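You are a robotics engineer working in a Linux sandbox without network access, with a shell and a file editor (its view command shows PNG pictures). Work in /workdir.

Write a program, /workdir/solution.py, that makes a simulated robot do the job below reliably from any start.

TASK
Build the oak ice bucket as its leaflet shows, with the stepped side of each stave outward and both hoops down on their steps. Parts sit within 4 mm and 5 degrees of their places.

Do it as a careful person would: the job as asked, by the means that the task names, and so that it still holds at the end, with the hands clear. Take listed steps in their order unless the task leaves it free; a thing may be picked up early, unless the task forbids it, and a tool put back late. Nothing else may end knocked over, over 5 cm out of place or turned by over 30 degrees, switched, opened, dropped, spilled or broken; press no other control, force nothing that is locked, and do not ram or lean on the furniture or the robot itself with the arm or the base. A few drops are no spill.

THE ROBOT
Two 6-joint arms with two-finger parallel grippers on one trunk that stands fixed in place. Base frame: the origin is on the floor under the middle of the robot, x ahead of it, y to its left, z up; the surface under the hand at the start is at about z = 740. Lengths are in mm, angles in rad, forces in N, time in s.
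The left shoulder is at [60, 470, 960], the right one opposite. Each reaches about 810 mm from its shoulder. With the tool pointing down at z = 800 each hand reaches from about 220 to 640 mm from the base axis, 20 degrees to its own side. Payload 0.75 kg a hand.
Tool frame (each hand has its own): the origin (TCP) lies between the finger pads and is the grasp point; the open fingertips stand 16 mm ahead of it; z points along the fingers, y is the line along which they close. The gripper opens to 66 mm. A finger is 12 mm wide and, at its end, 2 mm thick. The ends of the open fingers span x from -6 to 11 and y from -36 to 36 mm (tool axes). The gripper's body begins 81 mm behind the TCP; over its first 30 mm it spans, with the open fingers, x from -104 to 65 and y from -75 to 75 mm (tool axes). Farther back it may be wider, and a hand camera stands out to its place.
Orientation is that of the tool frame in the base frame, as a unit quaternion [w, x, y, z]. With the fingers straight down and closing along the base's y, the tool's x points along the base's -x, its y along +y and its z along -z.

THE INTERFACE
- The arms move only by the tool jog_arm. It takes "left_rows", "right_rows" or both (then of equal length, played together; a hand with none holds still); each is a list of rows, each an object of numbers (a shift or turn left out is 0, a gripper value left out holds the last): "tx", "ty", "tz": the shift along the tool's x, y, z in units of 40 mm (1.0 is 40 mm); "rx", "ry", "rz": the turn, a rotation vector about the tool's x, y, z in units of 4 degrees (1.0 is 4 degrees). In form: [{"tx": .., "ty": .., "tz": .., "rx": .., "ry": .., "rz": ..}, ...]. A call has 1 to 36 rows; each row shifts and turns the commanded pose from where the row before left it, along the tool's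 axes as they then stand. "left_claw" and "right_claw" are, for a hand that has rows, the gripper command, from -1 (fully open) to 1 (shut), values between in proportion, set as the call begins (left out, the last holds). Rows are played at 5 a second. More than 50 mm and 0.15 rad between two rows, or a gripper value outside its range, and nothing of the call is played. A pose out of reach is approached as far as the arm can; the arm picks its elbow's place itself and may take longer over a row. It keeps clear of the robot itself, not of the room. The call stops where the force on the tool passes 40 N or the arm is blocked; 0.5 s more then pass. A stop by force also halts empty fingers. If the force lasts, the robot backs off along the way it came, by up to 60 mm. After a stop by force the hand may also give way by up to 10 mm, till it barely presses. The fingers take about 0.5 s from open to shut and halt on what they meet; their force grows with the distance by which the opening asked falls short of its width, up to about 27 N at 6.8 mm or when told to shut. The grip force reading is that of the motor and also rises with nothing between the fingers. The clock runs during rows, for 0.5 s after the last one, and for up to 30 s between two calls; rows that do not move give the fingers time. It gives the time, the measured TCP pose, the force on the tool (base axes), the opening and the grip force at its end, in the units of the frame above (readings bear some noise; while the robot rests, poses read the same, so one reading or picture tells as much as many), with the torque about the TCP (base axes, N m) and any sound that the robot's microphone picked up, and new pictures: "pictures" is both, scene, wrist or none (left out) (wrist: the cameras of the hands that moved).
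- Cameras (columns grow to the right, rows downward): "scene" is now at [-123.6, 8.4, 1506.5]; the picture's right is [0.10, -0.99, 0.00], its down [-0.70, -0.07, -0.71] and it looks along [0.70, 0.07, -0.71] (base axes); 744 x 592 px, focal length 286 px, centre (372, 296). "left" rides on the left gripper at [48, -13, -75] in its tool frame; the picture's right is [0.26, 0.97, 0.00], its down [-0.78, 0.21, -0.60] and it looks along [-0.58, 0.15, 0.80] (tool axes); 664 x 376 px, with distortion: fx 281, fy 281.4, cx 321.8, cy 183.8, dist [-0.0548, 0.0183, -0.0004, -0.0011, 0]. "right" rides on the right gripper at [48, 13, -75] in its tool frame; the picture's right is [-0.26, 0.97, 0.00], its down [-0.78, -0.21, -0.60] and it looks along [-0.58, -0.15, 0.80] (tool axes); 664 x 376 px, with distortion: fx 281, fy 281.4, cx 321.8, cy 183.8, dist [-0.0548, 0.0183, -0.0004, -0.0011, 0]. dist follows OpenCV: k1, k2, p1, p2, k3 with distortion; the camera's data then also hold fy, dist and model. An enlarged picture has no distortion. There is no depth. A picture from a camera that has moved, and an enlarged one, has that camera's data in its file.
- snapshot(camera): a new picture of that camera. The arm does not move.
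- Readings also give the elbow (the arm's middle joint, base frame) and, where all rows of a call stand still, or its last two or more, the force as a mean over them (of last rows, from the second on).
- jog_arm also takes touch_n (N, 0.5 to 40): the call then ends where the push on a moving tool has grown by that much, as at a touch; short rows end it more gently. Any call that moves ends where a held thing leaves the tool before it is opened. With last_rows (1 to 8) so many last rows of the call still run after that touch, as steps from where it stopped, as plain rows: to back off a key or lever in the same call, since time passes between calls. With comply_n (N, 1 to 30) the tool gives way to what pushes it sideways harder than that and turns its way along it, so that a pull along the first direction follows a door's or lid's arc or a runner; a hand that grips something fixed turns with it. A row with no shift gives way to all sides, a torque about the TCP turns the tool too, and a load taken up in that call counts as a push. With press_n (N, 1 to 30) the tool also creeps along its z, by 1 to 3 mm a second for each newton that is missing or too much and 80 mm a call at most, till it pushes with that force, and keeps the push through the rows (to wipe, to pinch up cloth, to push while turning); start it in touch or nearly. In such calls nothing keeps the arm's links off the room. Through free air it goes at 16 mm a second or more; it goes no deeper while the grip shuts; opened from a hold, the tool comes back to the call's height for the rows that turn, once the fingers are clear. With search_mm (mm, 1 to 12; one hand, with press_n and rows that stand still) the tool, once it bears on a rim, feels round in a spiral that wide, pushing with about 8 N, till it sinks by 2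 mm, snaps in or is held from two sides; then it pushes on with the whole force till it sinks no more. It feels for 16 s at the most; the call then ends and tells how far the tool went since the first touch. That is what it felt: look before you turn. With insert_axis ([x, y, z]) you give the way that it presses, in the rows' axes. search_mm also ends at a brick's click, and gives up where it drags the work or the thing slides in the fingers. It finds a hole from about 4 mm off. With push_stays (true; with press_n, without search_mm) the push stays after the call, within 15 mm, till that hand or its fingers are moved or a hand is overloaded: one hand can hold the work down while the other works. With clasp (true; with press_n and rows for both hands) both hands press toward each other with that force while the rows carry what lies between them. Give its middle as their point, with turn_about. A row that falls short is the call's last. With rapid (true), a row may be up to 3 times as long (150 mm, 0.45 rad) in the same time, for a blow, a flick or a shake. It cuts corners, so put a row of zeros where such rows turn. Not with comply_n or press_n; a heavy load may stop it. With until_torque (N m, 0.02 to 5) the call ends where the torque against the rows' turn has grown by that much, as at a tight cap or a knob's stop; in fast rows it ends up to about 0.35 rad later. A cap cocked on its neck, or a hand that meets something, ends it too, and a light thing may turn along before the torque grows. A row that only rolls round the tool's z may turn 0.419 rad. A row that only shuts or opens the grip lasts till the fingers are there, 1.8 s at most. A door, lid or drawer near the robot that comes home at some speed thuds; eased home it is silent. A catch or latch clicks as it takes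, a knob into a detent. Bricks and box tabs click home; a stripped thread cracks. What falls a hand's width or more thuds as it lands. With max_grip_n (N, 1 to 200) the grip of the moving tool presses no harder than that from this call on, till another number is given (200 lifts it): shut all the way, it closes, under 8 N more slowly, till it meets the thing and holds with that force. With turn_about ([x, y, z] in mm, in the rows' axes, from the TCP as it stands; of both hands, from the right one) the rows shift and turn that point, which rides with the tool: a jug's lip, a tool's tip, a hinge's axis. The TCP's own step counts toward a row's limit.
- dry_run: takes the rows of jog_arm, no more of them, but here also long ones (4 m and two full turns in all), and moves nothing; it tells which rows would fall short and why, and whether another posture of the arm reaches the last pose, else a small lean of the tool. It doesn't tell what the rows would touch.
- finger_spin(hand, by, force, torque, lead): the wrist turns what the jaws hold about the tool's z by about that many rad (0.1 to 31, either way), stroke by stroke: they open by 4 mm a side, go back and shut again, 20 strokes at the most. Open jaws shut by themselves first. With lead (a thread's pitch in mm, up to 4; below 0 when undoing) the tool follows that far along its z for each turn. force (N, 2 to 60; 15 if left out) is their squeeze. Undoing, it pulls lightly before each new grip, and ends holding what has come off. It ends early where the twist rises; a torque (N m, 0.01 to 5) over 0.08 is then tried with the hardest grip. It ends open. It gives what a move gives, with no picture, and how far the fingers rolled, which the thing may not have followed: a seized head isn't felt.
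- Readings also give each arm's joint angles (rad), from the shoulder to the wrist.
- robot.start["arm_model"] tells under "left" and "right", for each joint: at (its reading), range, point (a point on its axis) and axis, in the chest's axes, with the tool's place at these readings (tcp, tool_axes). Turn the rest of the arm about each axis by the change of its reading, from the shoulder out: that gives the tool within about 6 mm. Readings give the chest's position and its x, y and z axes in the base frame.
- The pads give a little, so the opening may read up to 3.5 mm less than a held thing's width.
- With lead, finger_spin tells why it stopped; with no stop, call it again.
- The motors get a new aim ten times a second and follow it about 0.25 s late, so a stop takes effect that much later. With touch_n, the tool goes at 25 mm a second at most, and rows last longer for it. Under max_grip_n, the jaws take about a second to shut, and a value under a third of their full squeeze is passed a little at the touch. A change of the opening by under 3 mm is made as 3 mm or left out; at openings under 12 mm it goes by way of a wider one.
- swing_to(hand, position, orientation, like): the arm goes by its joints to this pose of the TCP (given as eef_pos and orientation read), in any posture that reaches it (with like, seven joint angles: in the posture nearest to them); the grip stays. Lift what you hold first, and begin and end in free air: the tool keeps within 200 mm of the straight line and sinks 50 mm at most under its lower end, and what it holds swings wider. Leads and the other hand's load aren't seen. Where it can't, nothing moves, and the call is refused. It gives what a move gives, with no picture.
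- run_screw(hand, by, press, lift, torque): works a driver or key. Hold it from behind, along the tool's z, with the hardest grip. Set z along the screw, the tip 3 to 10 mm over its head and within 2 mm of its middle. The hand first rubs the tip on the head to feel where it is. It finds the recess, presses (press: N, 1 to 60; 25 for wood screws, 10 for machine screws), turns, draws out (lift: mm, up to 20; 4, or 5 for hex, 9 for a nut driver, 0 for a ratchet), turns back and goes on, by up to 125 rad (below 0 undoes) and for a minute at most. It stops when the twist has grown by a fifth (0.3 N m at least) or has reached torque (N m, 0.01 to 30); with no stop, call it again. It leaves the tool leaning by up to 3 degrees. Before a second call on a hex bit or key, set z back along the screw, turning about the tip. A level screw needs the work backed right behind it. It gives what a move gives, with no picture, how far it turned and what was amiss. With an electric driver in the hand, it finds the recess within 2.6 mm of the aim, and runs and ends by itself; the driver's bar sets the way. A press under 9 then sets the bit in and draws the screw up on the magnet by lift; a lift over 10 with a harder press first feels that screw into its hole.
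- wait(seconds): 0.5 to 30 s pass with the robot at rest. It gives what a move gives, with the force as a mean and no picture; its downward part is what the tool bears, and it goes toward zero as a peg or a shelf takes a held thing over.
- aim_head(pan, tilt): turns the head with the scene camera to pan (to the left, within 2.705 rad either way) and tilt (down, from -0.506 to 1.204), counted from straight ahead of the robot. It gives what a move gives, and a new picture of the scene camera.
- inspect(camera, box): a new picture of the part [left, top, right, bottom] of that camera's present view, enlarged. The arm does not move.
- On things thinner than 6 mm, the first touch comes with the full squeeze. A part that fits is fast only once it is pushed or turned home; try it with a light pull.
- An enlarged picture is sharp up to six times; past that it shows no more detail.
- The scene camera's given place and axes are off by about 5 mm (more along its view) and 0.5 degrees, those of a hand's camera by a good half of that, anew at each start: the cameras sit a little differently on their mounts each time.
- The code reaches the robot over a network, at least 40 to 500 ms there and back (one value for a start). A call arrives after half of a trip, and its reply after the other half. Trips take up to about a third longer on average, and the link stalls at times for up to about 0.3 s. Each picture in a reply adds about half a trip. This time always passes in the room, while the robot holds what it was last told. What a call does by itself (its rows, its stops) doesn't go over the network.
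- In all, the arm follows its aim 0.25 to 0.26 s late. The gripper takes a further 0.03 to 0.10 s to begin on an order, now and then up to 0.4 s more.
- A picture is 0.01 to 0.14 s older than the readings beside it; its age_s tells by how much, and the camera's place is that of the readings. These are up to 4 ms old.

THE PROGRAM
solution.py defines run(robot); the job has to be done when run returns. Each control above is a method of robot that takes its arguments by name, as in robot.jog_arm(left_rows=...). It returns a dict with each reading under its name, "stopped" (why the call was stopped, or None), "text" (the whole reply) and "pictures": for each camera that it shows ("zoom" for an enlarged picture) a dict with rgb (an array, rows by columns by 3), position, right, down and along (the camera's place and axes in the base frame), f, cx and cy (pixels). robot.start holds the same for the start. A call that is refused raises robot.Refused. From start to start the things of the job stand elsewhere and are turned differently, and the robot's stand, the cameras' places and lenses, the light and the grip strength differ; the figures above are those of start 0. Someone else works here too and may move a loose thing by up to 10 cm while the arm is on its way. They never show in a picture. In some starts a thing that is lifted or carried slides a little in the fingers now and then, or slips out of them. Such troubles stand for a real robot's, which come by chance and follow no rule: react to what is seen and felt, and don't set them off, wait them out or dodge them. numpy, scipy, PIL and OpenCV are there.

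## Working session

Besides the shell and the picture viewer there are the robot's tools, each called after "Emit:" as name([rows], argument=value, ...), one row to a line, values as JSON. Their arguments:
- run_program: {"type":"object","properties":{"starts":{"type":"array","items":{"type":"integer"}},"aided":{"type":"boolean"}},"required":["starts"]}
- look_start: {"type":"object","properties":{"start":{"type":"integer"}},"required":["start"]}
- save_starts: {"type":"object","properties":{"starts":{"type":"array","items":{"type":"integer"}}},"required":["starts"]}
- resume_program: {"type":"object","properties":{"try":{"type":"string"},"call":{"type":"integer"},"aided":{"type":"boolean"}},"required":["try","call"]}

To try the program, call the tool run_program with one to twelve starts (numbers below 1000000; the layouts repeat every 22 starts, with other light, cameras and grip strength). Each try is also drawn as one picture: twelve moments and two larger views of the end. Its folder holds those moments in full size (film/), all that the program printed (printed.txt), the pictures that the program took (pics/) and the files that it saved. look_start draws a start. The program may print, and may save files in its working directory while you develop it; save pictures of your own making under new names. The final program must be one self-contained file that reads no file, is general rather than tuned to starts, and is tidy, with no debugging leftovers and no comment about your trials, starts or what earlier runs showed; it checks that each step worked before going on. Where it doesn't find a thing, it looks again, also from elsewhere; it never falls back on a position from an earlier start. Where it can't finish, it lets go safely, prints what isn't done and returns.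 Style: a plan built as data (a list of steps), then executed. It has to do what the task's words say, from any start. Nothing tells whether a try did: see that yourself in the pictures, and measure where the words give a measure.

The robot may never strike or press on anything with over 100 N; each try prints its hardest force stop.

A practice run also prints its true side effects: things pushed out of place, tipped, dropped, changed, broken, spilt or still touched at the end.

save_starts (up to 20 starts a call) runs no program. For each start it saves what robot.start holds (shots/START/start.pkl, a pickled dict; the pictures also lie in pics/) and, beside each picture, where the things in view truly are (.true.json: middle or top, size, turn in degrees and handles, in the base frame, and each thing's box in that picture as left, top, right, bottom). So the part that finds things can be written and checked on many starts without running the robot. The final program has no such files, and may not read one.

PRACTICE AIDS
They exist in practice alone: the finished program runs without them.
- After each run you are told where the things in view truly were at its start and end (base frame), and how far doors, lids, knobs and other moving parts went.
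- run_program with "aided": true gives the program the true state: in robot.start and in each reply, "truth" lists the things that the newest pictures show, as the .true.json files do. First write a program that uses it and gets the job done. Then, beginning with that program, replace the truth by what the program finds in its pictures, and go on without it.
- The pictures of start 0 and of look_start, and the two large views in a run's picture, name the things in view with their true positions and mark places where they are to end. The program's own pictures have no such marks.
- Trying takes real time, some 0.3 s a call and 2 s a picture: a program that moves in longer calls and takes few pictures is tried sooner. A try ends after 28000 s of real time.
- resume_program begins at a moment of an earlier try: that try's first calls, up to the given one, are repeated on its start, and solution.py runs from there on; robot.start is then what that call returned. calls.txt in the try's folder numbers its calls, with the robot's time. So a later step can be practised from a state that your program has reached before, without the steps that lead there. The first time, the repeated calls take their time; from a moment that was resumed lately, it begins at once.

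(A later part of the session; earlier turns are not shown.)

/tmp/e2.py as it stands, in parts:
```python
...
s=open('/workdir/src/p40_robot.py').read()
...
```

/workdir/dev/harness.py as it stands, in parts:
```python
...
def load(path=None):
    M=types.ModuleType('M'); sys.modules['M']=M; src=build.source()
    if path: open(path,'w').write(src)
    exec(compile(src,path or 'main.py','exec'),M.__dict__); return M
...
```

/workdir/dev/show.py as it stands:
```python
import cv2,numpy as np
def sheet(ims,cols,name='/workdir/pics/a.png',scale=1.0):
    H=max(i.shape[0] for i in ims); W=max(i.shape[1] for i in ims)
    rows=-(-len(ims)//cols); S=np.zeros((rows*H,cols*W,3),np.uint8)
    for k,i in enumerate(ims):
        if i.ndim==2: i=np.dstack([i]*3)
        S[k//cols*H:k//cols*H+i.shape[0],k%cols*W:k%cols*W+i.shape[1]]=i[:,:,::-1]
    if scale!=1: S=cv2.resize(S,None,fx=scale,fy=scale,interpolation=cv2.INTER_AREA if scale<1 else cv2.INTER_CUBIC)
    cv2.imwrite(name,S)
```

```bash
cd /workdir; cat src/p55_bench.py; cat dev/harness.py; cat dev/build.py
```

```text
from p50_grips import *
# ---------------------------------------------------- keeping track of things

BOTTOM_POINTS = surface(BOTTOM.hulls, 5.0)
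HEAD_AIMS = [(0.1, 0.8), (-0.15, 0.75), (0.35, 0.85)]
SIDE_VIEWS = [(-0.2, 0, 1), (-0.3, -0.7, 1), (-0.6, 0.3, 1)]


class Bench:
    """Where the things on the table are, as last seen."""

    def __init__(self):
        self.bottom = None
        self.rack = None
        self.filled = frozenset()
        self.counted = False
        self.mounted = []
        self.rounds = {}
        self.homes = {}
        self.staves = []
        self.vacated = []
        self.misses = []
        self.failed_grips = []
        self.surveys = 0
        self.front = np.inf
        self.order = None

    def bucket(self, but=None):
        """The bucket as far as it is built, but for one slot's stave, about the bottom's origin."""
        return Assembly([(BOTTOM, np.eye(4), 1.0)]
                        + [(STAVE, seat(np.eye(4), slot), 0.3) for slot in self.filled - {but}]
                        + [(part.shape, shift(z=part.place), 0.5) for part in self.mounted])

    def at_bucket(self, T):
        return norm((T - self.bottom)[:2, 3]) < 110

    def ground(self, T):
        return self.bottom[2, 3] + STAVE_TOP + 8 if self.at_bucket(T) else TRAY_Z + 22

    def besides_bucket(self, views):
        bucket = self.bucket()
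        return [view.besides(bucket, self.bottom) for view in views]

    def bucket_points(self):
        points = [BOTTOM_POINTS] + [apply(seat(np.eye(4), slot), STAVE_POINTS) for slot in self.filled]
        return apply(self.bottom, np.concatenate(points + [part.points + part.place * UP for part in self.mounted]))

    def furnishings(self, but=None):
        """Points on the rack and on the round parts that wait on the tray."""
        points = [apply(self.rounds[part.name], part.points) for part in ROUNDS
                  if part.name in self.rounds and part is not but]
        return np.float32(np.concatenate(points + [apply(self.rack, RACK_POINTS)]))

    def cloud(self, but=None):
        """Points on everything but one loose stave or round part."""
        points = [apply(S, STAVE_POINTS) for S, _ in self.staves if S is not but]
        back = wall(CLEAR_X, self.vacated + [apply(S, STAVE_BODY.vertices) for S, _ in self.staves])
        return np.float32(np.concatenate(points + [self.furnishings(but), self.bucket_points(), back]))

    def doubt(self, S, points):
        """What it costs to go for a stave that was seen with this score."""
        return max(0, 330 - points) / 30 + 4 * np.sqrt(sum(norm(S[:3, 3] - spot) < 30 for spot in self.misses))

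    def forget(self, S):
        self.staves = [stave for stave in self.staves if stave[0] is not S]


def parked(arm):
    return arm.easiest(frame(DOWN, (300, 540 * arm.side, 1100)))


def vantage(arm, target, way, distance, cloud):
    """A posture from which the hand's camera sees the target from about this way and distance."""
    rng = np.random.default_rng(0)
    for spread in (0.1, 0.2, 0.35, 0.6):
        eyes = target + distance * unit(unit(way) + rng.normal(size=(10, 3)) * spread)
        found = viewpoints(arm, target, eyes, cloud, CLEAR_Z)
        if found:
            return min(found, key=lambda q: np.abs(q - parked(arm)).max())
    return parked(arm)


def survey_spot(bench):
    """Where to look for staves: about the surest one, or else over the table in turn."""
    likely = [S[:3, 3] for S, points in sorted(bench.staves, key=lambda stave: bench.doubt(*stave))
              if bench.doubt(S, points) < 5]
    if likely:
        return np.r_[np.mean(near(np.array(likely), likely[0], 220), 0)[:2], TABLE_Z + 20]
    rack, bucket = bench.rack[:2, 3], bench.bottom[:2, 3]
    spots = [rack, rack + (-110, 90), rack + (70, -170), bucket, rack + (70, 130), rack + (-120, -100),
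             bucket + (60, -170)]
    return np.r_[spots[bench.surveys % len(spots)], TABLE_Z + 20]


def overlook(arm, spot):
    return vantage(arm, spot, (0, 0.8, 1), 410, wall(CLEAR_X - 30))


def rest(rig, bench, arm):
    """Takes an arm out of the other's way; if it can, the left one waits where it overlooks the staves."""
    aside = arm.side * bench.bottom[1, 3] + 240
    goal = overlook(arm, survey_spot(bench)) if arm.name == "left" and len(bench.filled) < SLOTS else None
    if goal is None or forward(arm.side, goal)[1, 3] < aside:
        goal = arm.easiest(frame(DOWN, (310, max(330, aside) * arm.side, 1040)))
    rig.travel(arm, goal, bench.cloud(), TABLE_Z + 40)


def clear_hands(rig, bench):
    """Takes both arms to rest; one that finds the other in its way goes after it."""
    for arm in rig.arms.values():
        with contextlib.suppress(NoWay):
            rest(rig, bench, arm)
    for arm in rig.arms.values():
        rest(rig, bench, arm)


def wide_look(rig, arm, spot):
    across = rig.camera(arm.name).pose[:3, 0]
    return rig.look(arm.name, [spot - 280 * across, spot + 280 * across])


def survey(rig, bench):
    """Finds the rack and the loose staves, from the head and from two places of the left hand."""
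    arm, spot = rig.left, survey_spot(bench)
    rig.travel(arm, overlook(arm, spot), bench.cloud(), TABLE_Z + 40)
    views = [rig.look("scene", drum(spot, 270, TABLE_Z, TABLE_Z + 60)), wide_look(rig, arm, spot)]
    way = SIDE_VIEWS[bench.surveys % len(SIDE_VIEWS)]
    rig.travel(arm, vantage(arm, spot, way, 400, wall(CLEAR_X - 30)), bench.cloud(), CLEAR_Z)
    views.append(wide_look(rig, arm, spot))
    bench.surveys += 1
    if norm(spot - bench.rack[:3, 3]) < 170:
        bench.rack = find_rack(views, bench.rack)
    views = bench.besides_bucket([view.besides(RACK, bench.rack) for view in views])
    found = find_staves(views, lambda points: norm(points - spot) < 330,
                        np.float32(np.r_[bench.furnishings(), bench.bucket_points()]), [S for S, _ in bench.staves])
    found = [(S, points) for S, points in found if norm(S[:3, 3] - spot) < 400]
    bench.staves = found + [(S, min(points, 250)) for S, points in bench.staves
                            if points > 200 and norm(S[:3, 3] - spot) > 200
                            and all(norm((S - P)[:3, 3]) > 30 for P, _ in found)]


def bucket_in(view, bench, hulls=(), spread=2.0):
    """The bucket's pose in a view, close to where it is known to be, and the share of it that shows."""
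    bucket = bench.bucket()
    view = view.behind(bucket.placed(bench.bottom) + list(hulls))
    T, _ = fit([view], bucket, bench.bottom, np.array([1, 1, 1, 0, 0, 0.006]) * spread, 8, 1, CLOSE)
    return T, support([view], bucket, T)


def find_bucket(rig, bench):
    """Follows the bucket, should it have been pushed or moved."""
    bucket = bench.bucket()
    for radius in (110, 230):
        view = rig.look("scene", drum(bench.bottom[:3, 3], radius, TABLE_Z, TABLE_Z + 140))
        guess = bench.bottom
        if radius > 110:
            x, y, z = guess[:3, 3]
            grid = itertools.product(np.arange(-140, 141, 5), np.arange(-140, 141, 5), np.radians([-10, 0, 10]))
            poses = np.array([frame(rot_z(yaw) @ guess[:3, :3], (x + dx, y + dy, z)) for dx, dy, yaw in grid])
            guess = search([view], BOTTOM, poses, LEVEL)
            poses = np.array([guess @ frame(rot_z(yaw)) for yaw in np.radians(range(0, 360, 6))])
            guess = search([view], bucket, poses, LEVEL, 20)
        view = view.behind(bucket.placed(guess))
        T, _ = fit([view], bucket, guess, [3, 3, 0, 0, 0, 0.03], 12, 1, LEVEL)
        if support([view], bucket, T) > 0.35:
            bench.bottom = T
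            view = view.besides(bucket, T)
            bench.filled |= {slot for slot in SlotOrder.next_slots(bench.filled)
                             if support([view.behind(STAVE.placed(seat(T, slot)))], STAVE, seat(T, slot)) > 0.52}
            return
    raise Trouble("the bucket is not to be seen")


def aligned_views(rig, bench, arm, points, cameras=("scene",)):
    """The hand's view and those of other cameras, each set right by the bucket in it; and the tool's pose."""
    load = arm.load.placed(arm.pose @ arm.held) if arm.load else []
    points = np.r_[points, drum(bench.bottom[:3, 3], 78, TABLE_Z + 10, bench.bottom[2, 3])]
    views, tool = [], arm.pose
    for name in (arm.name, *cameras):
        view = rig.look(name, points)
        T, share = bucket_in(view, bench, load)
        if share > 0.33:
            views.append(view.moved(bench.bottom @ inv(T)))
            if name == arm.name:
                tool = views[0].pose @ inv(arm.mount)
    if not views:
        raise Trouble("the bucket is not where it was")
    return views, tool


# ------------------------------------------------------------ getting ready

def learn_arms(rig, bench):
    """Shows the bottom to both hand cameras from many postures, which tells where the hands truly are."""
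    for arm in rig.arms.values():
        arm.offset = np.zeros(6)
        rig.anchor(arm, arm.joints)
    rig.follow({arm: joint_way(arm.side, arm.goal, parked(arm)) for arm in rig.arms.values()})
    for aim in HEAD_AIMS:
        rig.turn_head(*aim)
        rough, _ = find_bottom(rig.look("scene", drum((490, 10), 260, TABLE_Z, TABLE_Z + 30)))
        if rough is not None:
            scene = rig.look("scene", drum(rough[:3, 3], 100, TABLE_Z, TABLE_Z + 30))
            seen, points = find_bottom(scene)
            if points > 400:
                break
    else:
        raise Trouble("the bucket's bottom is not to be seen")
    guess = frame(rot_z(heading(seen[:, 0])), (*seen[:2, 3], TABLE_Z + BOTTOM_HEIGHT))
    sightings = []
    for arm in rig.arms.values():
        for q in telling_postures(arm, guess[:3, 3], 8):
            rig.travel(arm, q, wall(CLEAR_X - 30), CLEAR_Z)
            view = rig.look(arm.name, drum(guess[:3, 3], 105, TABLE_Z, TABLE_Z + 50))
            T, points = find_bottom(view)
            if points > 600:
                sightings.append((arm, arm.reading, view.given, inv(view.pose) @ T))
        rig.travel(arm, parked(arm), wall(CLEAR_X - 30), CLEAR_Z)
        if sum(owner is arm for owner, *_ in sightings) < 5:
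            raise Trouble(f"the {arm.name} hand's camera saw the bottom too seldom")
    bench.bottom, misfits = calibrate(sightings, guess)
    for arm in rig.arms.values():
        arm.goal = arm.goal + arm.offset
    if np.sort(misfits)[-3] > 8:
        raise Trouble("the pictures of the bottom do not agree")
    slots = np.round((heading(bench.bottom[:, 0]) - heading(seen[:, 0])) * SLOTS / (2 * np.pi))
    seen = seen @ frame(rot_z(slots * 2 * np.pi / SLOTS))
    rig.head_error = inv(scene.given) @ bench.bottom @ inv(seen) @ scene.pose


def find_parts(rig, bench):
    """Finds the rack, the staves, the hoops, the liner and the lid."""
    x, y, _ = bench.bottom[:3, 3]
    bench.rack = find_rack([rig.look("scene", drum((510, 270), 280, TABLE_Z, TABLE_Z + 60))])
    for radius in (300, 240, 380):
        missing = [part for part in ROUNDS if part.name not in bench.rounds]
        if missing:
            view = rig.look("scene", drum((480, y - 290), radius, TABLE_Z, TABLE_Z + 60))
            bench.rounds.update(find_rounds(view, missing))
    bench.front = min([x] + [T[0, 3] for T in bench.rounds.values()])
    survey(rig, bench)
    if len(bench.staves) < SLOTS:
        survey(rig, bench)
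"""Dev wrapper: runs the built program with tracing, fit logs and checkpoints."""
import os; os.environ['OPENBLAS_NUM_THREADS']='1'
import sys,types,pickle,time,io,traceback,functools
sys.path.insert(0,'/workdir/dev')
import build,cv2,numpy as np
cv2.setNumThreads(1); np.set_printoptions(precision=1,suppress=True,linewidth=200)
def load(path=None):
    M=types.ModuleType('M'); sys.modules['M']=M; src=build.source()
    if path: open(path,'w').write(src)
    exec(compile(src,path or 'main.py','exec'),M.__dict__); return M
def desc(T): return '%s yaw %.0f tilt %.0f ny %.2f'%(T[:3,3].round(1),np.degrees(np.arctan2(T[1,0],T[0,0])),np.degrees(np.arccos(np.clip(T[2,2],-1,1))),T[2,1])
def dd(x): return np.r_[x[:3],np.degrees(x[3:])].round(1)
def consts(M):
    c={n:getattr(M,n) for n in ('STAVE','BOTTOM','RACK','BLACK_HOOP','BRASS_HOOP','LINER','LID')}
    c.update({n+'.shape':c[n].shape for n in ('BLACK_HOOP','BRASS_HOOP','LINER','LID')}); return c
def dump(M,obj,f):
    ids={id(v):k for k,v in consts(M).items()}
    class P(pickle.Pickler):
        def persistent_id(s,o):
            if id(o) in ids: return ids[id(o)]
            if isinstance(o,(Counting,M.SlotOrder)): return 'none'
            if isinstance(o,np.ndarray) and o.dtype==np.uint8 and o.ndim==3: return 'img %d %d'%o.shape[:2]
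    P(f).dump(obj)
def undump(M,f):
    c=consts(M)
    class U(pickle.Unpickler):
        def persistent_load(s,k): return None if k=='none' else np.zeros((*map(int,k.split()[1:]),3),np.uint8) if k.startswith('img') else c[k]
    return U(f).load()
class Counting:
    def __init__(s,robot,n=0): s.r,s.n,s.t=robot,n,robot.start.get('t',0); s.Refused=robot.Refused; s.start=robot.start; s.say=None; s.truth=robot.start.get('truth')
    def __getattr__(s,name):
        def f(**k):
            try: r=getattr(s.r,name)(**k)
            except s.Refused as e: s.n+=s.refused_counts; s.say('REFUSED',name,str(e)[:200]); raise
            s.n+=1; s.t=r.get('t',s.t); s.truth=r.get('truth',s.truth); s.last=r
            if r.get('stopped'): s.say('STOP',name,str(r['stopped'])[:160])
            elif name=='jog_arm' and 'short' in r.get('text',''): s.say('TEXT',[l for l in r['text'].split('\n') if 'short' in l][0][:200])
            return r
        return f
    refused_counts=0
TRACED='learn_arms find_parts draw_bottom survey take_stave hand_over regrip seat_stave line_up lower_in stands_in put_down recover choose_stave choose_grip lane rim_grip find_bucket measure_load mount take_round put_round part_on_bucket press_down round_grip rake'.split()
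def main(robot,resume=None,until=None,after=None,patch=None):
    M=load('main.py'); R=Counting(robot,resume[1] if resume else 0); out=open('trace.txt','w',buffering=1); flog=open('fits.pkl','wb'); os.makedirs('ck',exist_ok=True)
    def say(*a): print('%4d %5.0f'%(R.n,R.t),*a,file=out)
    R.say=M.say=say; M.desc,M.dd=desc,dd; state={'step':0}
    if resume:
        rig,bench,state['step']=undump(M,open('/workdir/runs/%s/ck/%d.pkl'%resume,'rb')); rig.robot=R
        for k,v in vars(M.Bench()).items(): bench.__dict__.setdefault(k,v)
    else: rig,bench=M.Rig(R),M.Bench()
    def ckpt(tag):
        with open('ck/%d.pkl'%R.n,'wb') as f: dump(M,(rig,bench,state['step']),f)
        say('ckpt',tag)
    M.ckpt=ckpt
    def short(x):
        if isinstance(x,M.Arm): return x.name
        if isinstance(x,M.Round): return x.name
        if isinstance(x,M.Grip): return 'Grip(%.1f %s w%.0f/%.0f z%s)'%(x.cost,x.arm.name,x.width,x.opening,(x.pose[:3,2]*10).round().astype(int))+('' if x.pull is None else ' pull %s'%x.pull)
        if isinstance(x,np.ndarray): return desc(x) if x.shape==(4,4) else str(x) if x.size<7 else str(x[-1]) if x.ndim==2 and x.shape[1]==2 else '.'
        if isinstance(x,(tuple,list)): return '('+', '.join(map(short,x[:3]))+(' ..%d'%len(x) if len(x)>3 else '')+')'
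        if isinstance(x,(M.Rig,M.Bench)): return ''
        return '%.2f'%x if isinstance(x,float) else str(x)
    def traced(name,f):
        @functools.wraps(f)
        def g(*a,**k):
            if name in('regrip','seat_stave','hand_over','survey','recover','take_round','put_round','part_on_bucket','press_down'): ckpt(name)
            if name in('rake','take_stave','hand_over','seat_stave','put_down','recover','mount','take_round','put_round','press_down'): say('>',name,' '.join(filter(None,map(short,a[:4]))))
            c=time.process_time(); r=f(*a,**k)
            if name=='survey': say('survey','rack',desc(bench.rack)[:27],' '.join('%d(%.0f,%.0f,%.0f)'%(p,*S[:3,3]) for S,p in bench.staves))
            elif name=='measure_load': say('  inhand',state.pop('in','')); say('  held',a[1].name,'w%.1f'%a[1].width,'G',M.inv(a[1].held)[:3,3],'z',M.inv(a[1].held)[:3,2]*10,'y',M.inv(a[1].held)[:3,1]*10)
            elif name in('learn_arms','find_bucket'): say('bottom',desc(bench.bottom))
            elif name not in('choose_grip',) and r is not None: say('<',name,short(r),'cpu%.1f'%(time.process_time()-c))
            return r
        return g
    for n in TRACED:
        if hasattr(M,n): setattr(M,n,traced(n,getattr(M,n)))
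    look=M.Rig.look
    def look2(s,*a,**k):
        v=look(s,*a,**k); v.call=R.n; return v
    M.Rig.look=look2
    support=M.support; names={id(v):k for k,v in consts(M).items()}
    def support2(views,shape,T):
        r=support(views,shape,T); fr=sys._getframe(1); fr=fr.f_back if fr.f_code.co_name=='<genexpr>' else fr; who=fr.f_code.co_name; nm=names.get(id(shape)) or (sorted(bench.filled),[p.name for p in bench.mounted])
        pickle.dump(dict(who=who,shape=nm,T=T,guess=fr.f_locals.get('guess'),share=r,views=[(v.call,v.pose,np.packbits(v.hidden)) for v in views],depth=[np.uint16(np.minimum(v.depth[::2,::2],6e4)) for v in views] if who in('measure_load','offered') else None),flog); flog.flush()
        extra=''
        if who in('load_at_bucket','part_on_bucket') and shape is not M.STAVE:
            say('    %s'%who[:7],len(views),'%.2f'%r,T[:3,3]-bench.bottom[:3,3],'n',np.degrees(T[:2,2]),state.pop('b',''))
        elif who=='load_at_bucket':
            H=min((M.seat(bench.bottom,k) for k in range(12)),key=lambda H:M.norm((H-T)[:2,3])); D=M.inv(H)@T; extra='tip %s rot %s'%(M.apply(D,M.TIP)-[0,0,M.SHOULDER],np.degrees(M.rotvec(D[:3,:3])))
            say('    at',len(views),'%.2f'%r,extra,state.pop('b',''))
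        elif who=='bucket_in': state['b']=state.get('b','')[-60:]+' b%.2f%s'%(r,dd(M.difference(bench.bottom,T))[[0,1,2,5]])
        elif who=='close_in': say('    close %.2f %d'%(r,M.score(views,shape,T[None])[0]),dd(M.difference(fr.f_locals['S'],T)))
        elif who=='offered': say('    taker %.2f'%r,dd(M.difference(fr.f_locals['guess'],T)))
        elif who=='measure_load': state['in']=state.get('in','')+' %.2f/%d%s'%(r,M.score(views,shape,T[None])[0],dd(M.difference(fr.f_locals['guess'],T)))
        elif who=='stands_in': say('    stands %.2f'%r,dd(M.difference(fr.f_locals['home'],T)),state.pop('b',''))
        elif who in('find_bucket','<setcomp>') and shape is M.STAVE: r>.35 and say('    slot? %.2f'%r)
        else: say('    %s %.2f'%(who,r),desc(T))
        return r
    M.support=support2
    fs=M.find_staves
    def fs2(views,*a,**k):
        r=fs(views,*a,**k); pickle.dump(dict(who='survey',shape='STAVE',T=[T for T,_ in r],share=[p for _,p in r],views=[(v.call,v.pose,np.packbits(v.hidden)) for v in views]),flog); flog.flush(); return r
    M.find_staves=fs2
    sf=M.shortfall
    def sf2(arm,T):
        say('    reach',arm.name,dd(M.inv(T)[:3,:3].repeat(1,0) is None or M.difference(np.eye(4),M.inv(T)@arm.pose))); return sf(arm,T)
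    M.shortfall=sf2
    gr=M.Rig.grip
    def gr2(s,arm,o,**k):
        r=gr(s,arm,o,**k)
        if o==0: say('    shut',arm.name,'%.1f'%arm.width)
        return r
    M.Rig.grip=gr2
    M.print=lambda *a:say('PRINT',*a,state.pop('in',''))
    if patch: patch(M,rig,bench)
    try:
        steps=M.plan()
        for n in range(state['step'],len(steps) if until is None else min(until,len(steps))):
            state['step']=n; say('=====',steps[n].name,'cpu %.0f'%time.process_time()); ckpt('step')
            if not M.perform(rig,bench,steps[n]): say('FAILED'); print('FAILED',steps[n].name); M.give_up(rig,bench); break
        else:
            state['step']+=1; ckpt('end')
            if after: after(M,rig,bench)
    except Exception: say(traceback.format_exc()); print(traceback.format_exc()[-200:])
    import resource; print('filled',len(bench.filled),'mounted',len(bench.mounted),'t %.0f calls %d cpu %.0f rss %d'%(R.t,R.n,time.process_time(),resource.getrusage(resource.RUSAGE_SELF).ru_maxrss/1024))
import glob,re,sys
def source():
    parts=[re.sub(r'^from p\d\d_\w+ import \*\n','',open(f).read(),flags=re.M).strip('\n') for f in sorted(glob.glob('/workdir/src/p*.py'))]
    return '\n\n\n'.join(parts)+'\n'
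if __name__=='__main__':
    open(sys.argv[1] if len(sys.argv)>1 else '/workdir/solution.py','w').write(source())
```

View /workdir/runs/029_start60/film.png

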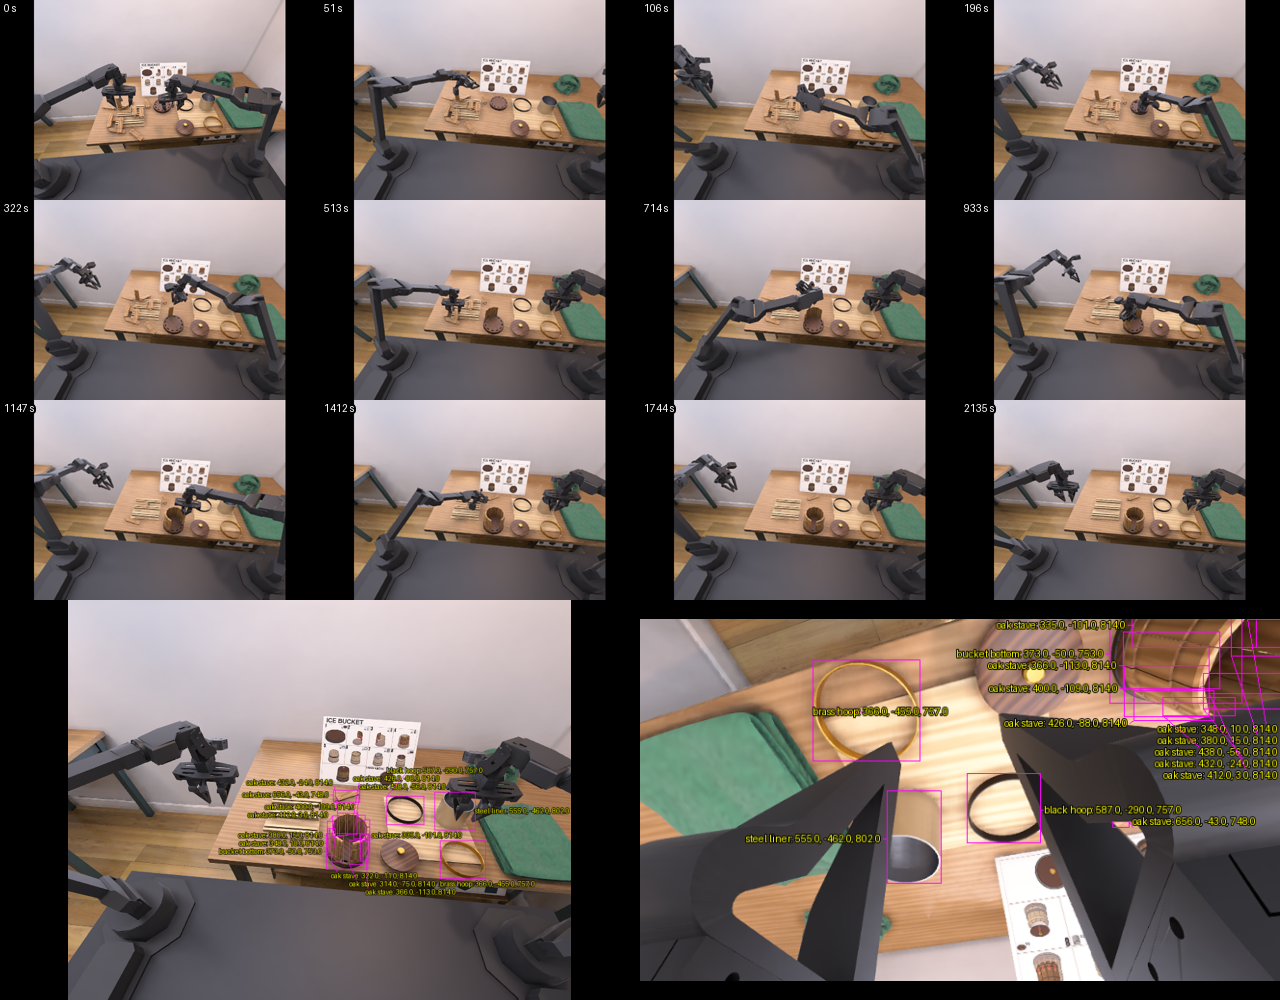

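View /workdir/runs/029_start62/film.png

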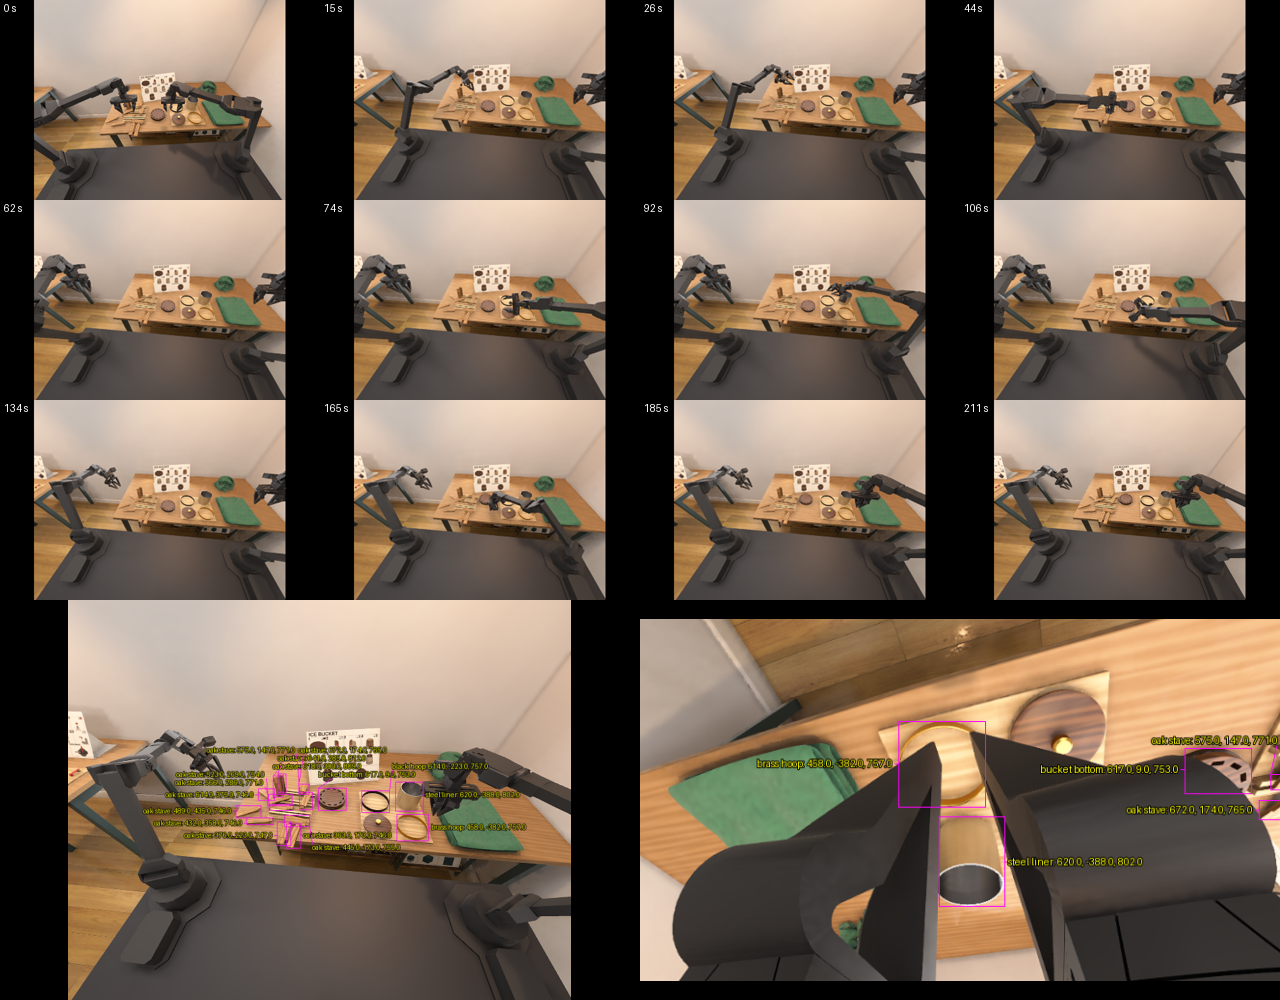

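```bash
cd /workdir; sed -n '/^TABLE_Z/,/^def /p' src/p30_parts.py | head -30; grep -n -A14 "^def wall" src/*.py | cut -d- -f2- | cut -c1-160; grep -n "^CLEAR" src/*.py; ls shots | tr '\n' ' '; ls shots/16 shots/16/pics; python - <<'E'
import json,glob,numpy as np
for d in sorted(glob.glob('shots/*'),key=lambda s:int(s.split('/')[1])):
    seen=set()
    for f in glob.glob(d+'/**/*.true.json',recursive=True):
        j=json.load(open(f)); j=j if isinstance(j,list) else j.get('things',j)
        for t in j:
            if 'stave' in t.get('name',''):
                m=t.get('middle') or t.get('top'); r=min(np.hypot(m[0]-60,m[1]-s*470) for s in(1,-1))
                if r>665: seen.add((round(r),round(m[0]),round(m[1]),round(m[2])))
    if seen: print(d,sorted(seen)[::-1])
E
```

```text
TABLE_Z = 740.0
TRAY_Z = 748.0
BOTTOM_HEIGHT = 26.0
SLOT_RING = 62.0
SLOTS = 12
STAVE_HALF = 62.0
SHOULDER = -48.2
STAVE_TOP = 110.2
STAVE_BACK = 58.95
STAVE_WEDGE = np.radians(14.7)
STAVE_PROFILE = [(71.9, SHOULDER), (71.9, -30.1), (69.0, -30.1), (69.0, 29.9),
                 (66.0, 29.9), (66.0, 58.0), (63.5, STAVE_HALF)]
TENON = (-8.75, 8.75), (-3.25, 3.25), (-STAVE_HALF, SHOULDER)


def box_edges(x, y, z):
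src/p30_parts.py:77:def wall_solid(inner, outer, low, high):
78-    """A round wall's upright outlines, and its pieces."""
79-    lines = [([p + low * UP, p + high * UP], (*unit(p), -0.08, 0.08)) for p in ring(outer, 0, 39)[1:]]
80-    edges = np.stack([ring(radius, z, 20) for radius in (inner + 0.5, outer + 0.5) for z in (0, high)], 1)
81-    return lines, [np.r_[a, b] for a, b in itertools.pairwise(edges)]
82-
83-
84-def hoop_shape(inner, outer):
85-    """The origin is the middle of the lower end."""
86-    lines, hulls = wall_solid(inner, outer, 0, 18)
87-    rims = circle(outer, 18) + circle(inner, 18) + circle(outer, 0, 1) + circle(inner, 0, -1)
88-    return Shape(rims + lines, hulls, step=7.0, hiding=[])
89-
90-
91-def liner_shape():
-
src/p45_calibration.py:8:def wall(x, things=()):
9-    """Keeps the hands from the leaflet, which leans back behind the work and behind these things' points."""
10-    y, z = np.mgrid[-400:400:20, 0:400:20].reshape(2, -1)
11-    for points in things:
12-        x = np.maximum(x, points[:, 0].max() + 25 - np.maximum(0, np.abs(y - points[:, 1].mean()) - 90))
13-    return np.float32(np.c_[x + 0.2 * z, y, TABLE_Z + z])
14-
15-
16-def viewpoints(arm, target, eyes, cloud, floor):
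17-    """Easy postures in free air from which the hand's camera sees the target."""
18-    body, found = Body(arm.hulls()), []
19-    for eye, roll in itertools.product(eyes, np.arange(8) * np.pi / 4):
20-        T = arm.tool_for_view(eye, target, rot_z(roll)[0])
21-        q = arm.easiest(T)
22-        if q is not None and strain(q) < 0.7 and T[0, 3] > 230:
src/p45_calibration.py:4:CLEAR_Z = 885.0
src/p45_calibration.py:5:CLEAR_X = 660.0
0 1 10 11 12 13 14 15 16 17 18 19 2 3 4 5 6 7 8 9 shots/16:
pics
start.pkl

shots/16/pics:
000_left.json
000_left.png
000_left.true.json
000_right.json
000_right.png
000_right.true.json
000_scene.json
000_scene.png
000_scene.true.jsonTraceback (most recent call last):
  File "<stdin>", line 8, in <module>
  File "<stdin>", line 8, in <genexpr>
TypeError: 'NoneType' object is not subscriptable
```

```bash
cd /workdir; cat dev/ed.py; cat runs/028*/solution.py | head -20; grep -n "def see\|argv" dev/see.py | head -5
```

```text
def sub(f,a,b,n=1):
    f='/workdir/src/'+f if '/' not in f else f
    s=open(f).read(); assert s.count(a)==n,(f,a,s.count(a)); open(f,'w').write(s.replace(a,b))
def func(f,name,new):
    """replace a top-level def/class"""
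    import re
    f='/workdir/src/'+f; s=open(f).read()
    m=re.search(r'^(def|class) %s\b.*?(?=\n\n\n|\n*\Z)'%name,s,re.S|re.M); assert m,name
    open(f,'w').write(s[:m.start()]+new.strip('\n')+s[m.end():])
import sys,os; sys.path.insert(0,'/workdir/dev')
import harness,liner_test
def run(robot):
    s=int(os.getcwd().split('start')[-1])
    harness.main(robot,resume=('026_start%d'%s,{34:128,39:126}[s]),patch=liner_test.patch,until=7)
38:    run=os.path.basename(glob.glob('/workdir/runs/'+sys.argv[1])[0]); F=list(fits(run)); ims=[]; sc=float(os.environ.get('S',1))
39:    for c in map(int,sys.argv[2:]):
```

```bash
cd /workdir; head -c 700 shots/16/pics/000_scene.true.json; echo; sed -n 1,30p dev/liner_test.py | cut -c1-220
```

```text
{"time_s": 0.0, "things": [{"name": "bucket bottom", "centre": [590.0, -92.0, 753.0], "size": [152.0, 152.0, 26.0], "yaw": -124.0, "tilt": 0, "foot_top_z": [740.0, 766.0], "box": [334, 303, 377, 338]}, {"name": "oak stave", "centre": [376.0, 258.0, 747.0], "size": [36.0, 15.0, 124.0], "yaw": -15.0, "tilt": 93, "foot_top_z": [734.0, 760.0], "box": [223, 384, 269, 399]}, {"name": "oak stave", "centre": [473.0, 283.0, 752.0], "size": [36.0, 15.0, 124.0], "yaw": -4.0, "tilt": 84, "foot_top_z": [737.0, 767.0], "box": [220, 356, 262, 371]}, {"name": "oak stave", "centre": [618.0, 203.0, 766.0], "size": [36.0, 15.0, 124.0], "yaw": -120.0, "tilt": 105, "foot_top_z": [739.0, 792.0], "box": [256, 317,
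"""Practice only: topples the liner on purpose, a few times, and lets the program fetch it."""
import os,numpy as np
def patch(M,rig,bench):
    start=int(os.getcwd().split('start')[-1]); rng=np.random.default_rng(start)
    for n in ('stand_up','tell_ends'):
        def wrap(f,n=n):
            def g(rig,bench):
                M.ckpt(n); P=bench.rounds['steel liner']; M.say('>',n,P[:3,3],P[:3,2]*10); f(rig,bench); P=bench.rounds['steel liner']; M.say('<',n,P[:3,3],P[:3,2]*10)
            return g
        setattr(M,n,wrap(getattr(M,n)))
    def away(rig,bench,part):
        if not M.carrier(rig): M.fetch_round(rig,bench,part)
        arm=M.carrier(rig); P=arm.pose@arm.held
        T=min((M.shift(330,-690,790)@t@M.inv(arm.held) for t in M.YAWS),key=lambda T:M.effort(arm,[T]))
        rig.travel(arm,arm.easiest(T),bench.cloud()); M.let_go(rig,arm,30,60*M.UP); M.ROUNDS.remove(part)
    def get(rig,bench):
        if not M.carrier(rig): M.fetch_round(rig,bench,M.LINER)
        arm=M.carrier(rig); cost,base=M.best_turn(arm,bench,M.LINER,M.inv(arm.held))
        if cost==np.inf: M.put_down(rig,bench,arm); raise M.Trouble('hangs badly')
        M.say('GOT'); print('got',end=' ')
    def topple(rig,bench,k):
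        arm=M.carrier(rig); home=bench.homes[M.LINER]
        for _ in range(200):
            h=rng.uniform(-1.2,1.2) if k!=1 else rng.uniform(-np.pi,np.pi); R=M.rot_z(h)@M.rot_y(1.0)
            spot=np.r_[home[:2,3]+rng.uniform([-60,0],[0,110])-30*M.rot_z(h)[:2,0],748+55*np.sin(1.0)+8]
            T=min((M.frame(R,spot)@t@M.inv(arm.held) for t in M.YAWS),key=lambda T:M.effort(arm,[T,T@M.shift(z=-50)]))
            if M.effort(arm,[T,T@M.shift(z=-50)])<3 and M.Body(arm.hulls()).gap(T,bench.cloud())>5 and M.hand(arm.side,30).height(T)>760: break
        else:
            M.say('FAULT plain drop'); rig.back_off(arm,30*M.UP); M.let_go(rig,arm,20,40*M.UP); return
        rig.travel(arm,arm.easiest(T),bench.cloud()); M.say('FAULT',spot,'heading %.1f'%h); M.let_go(rig,arm,30,-50*T[:3,2])
```

```bash
cd /workdir; python - <<'E'
import json,glob,numpy as np
for d in sorted(glob.glob('shots/*'),key=lambda s:int(s.split('/')[1])):
    seen=set()
    for f in glob.glob(d+'/**/*.true.json',recursive=True):
        for t in json.load(open(f))['things']:
            if 'stave' in t['name']:
                m=t['centre']; r=min(np.hypot(m[0]-60,m[1]-s*470) for s in(1,-1))
                if r>665: seen.add((round(r),round(m[0]),round(m[1]),round(m[2])))
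    if seen: print(d,sorted(seen)[::-1])
E
```

```text
shots/0 [(698, 650, 97, 747)]
shots/4 [(695, 581, 10, 747)]
shots/6 [(698, 652, 101, 746)]
shots/7 [(691, 674, 153, 751)]
shots/10 [(724, 691, 114, 746)]
shots/14 [(673, 626, 105, 750)]
shots/16 [(718, 632, 36, 747)]
shots/18 [(680, 672, 174, 765)]
```

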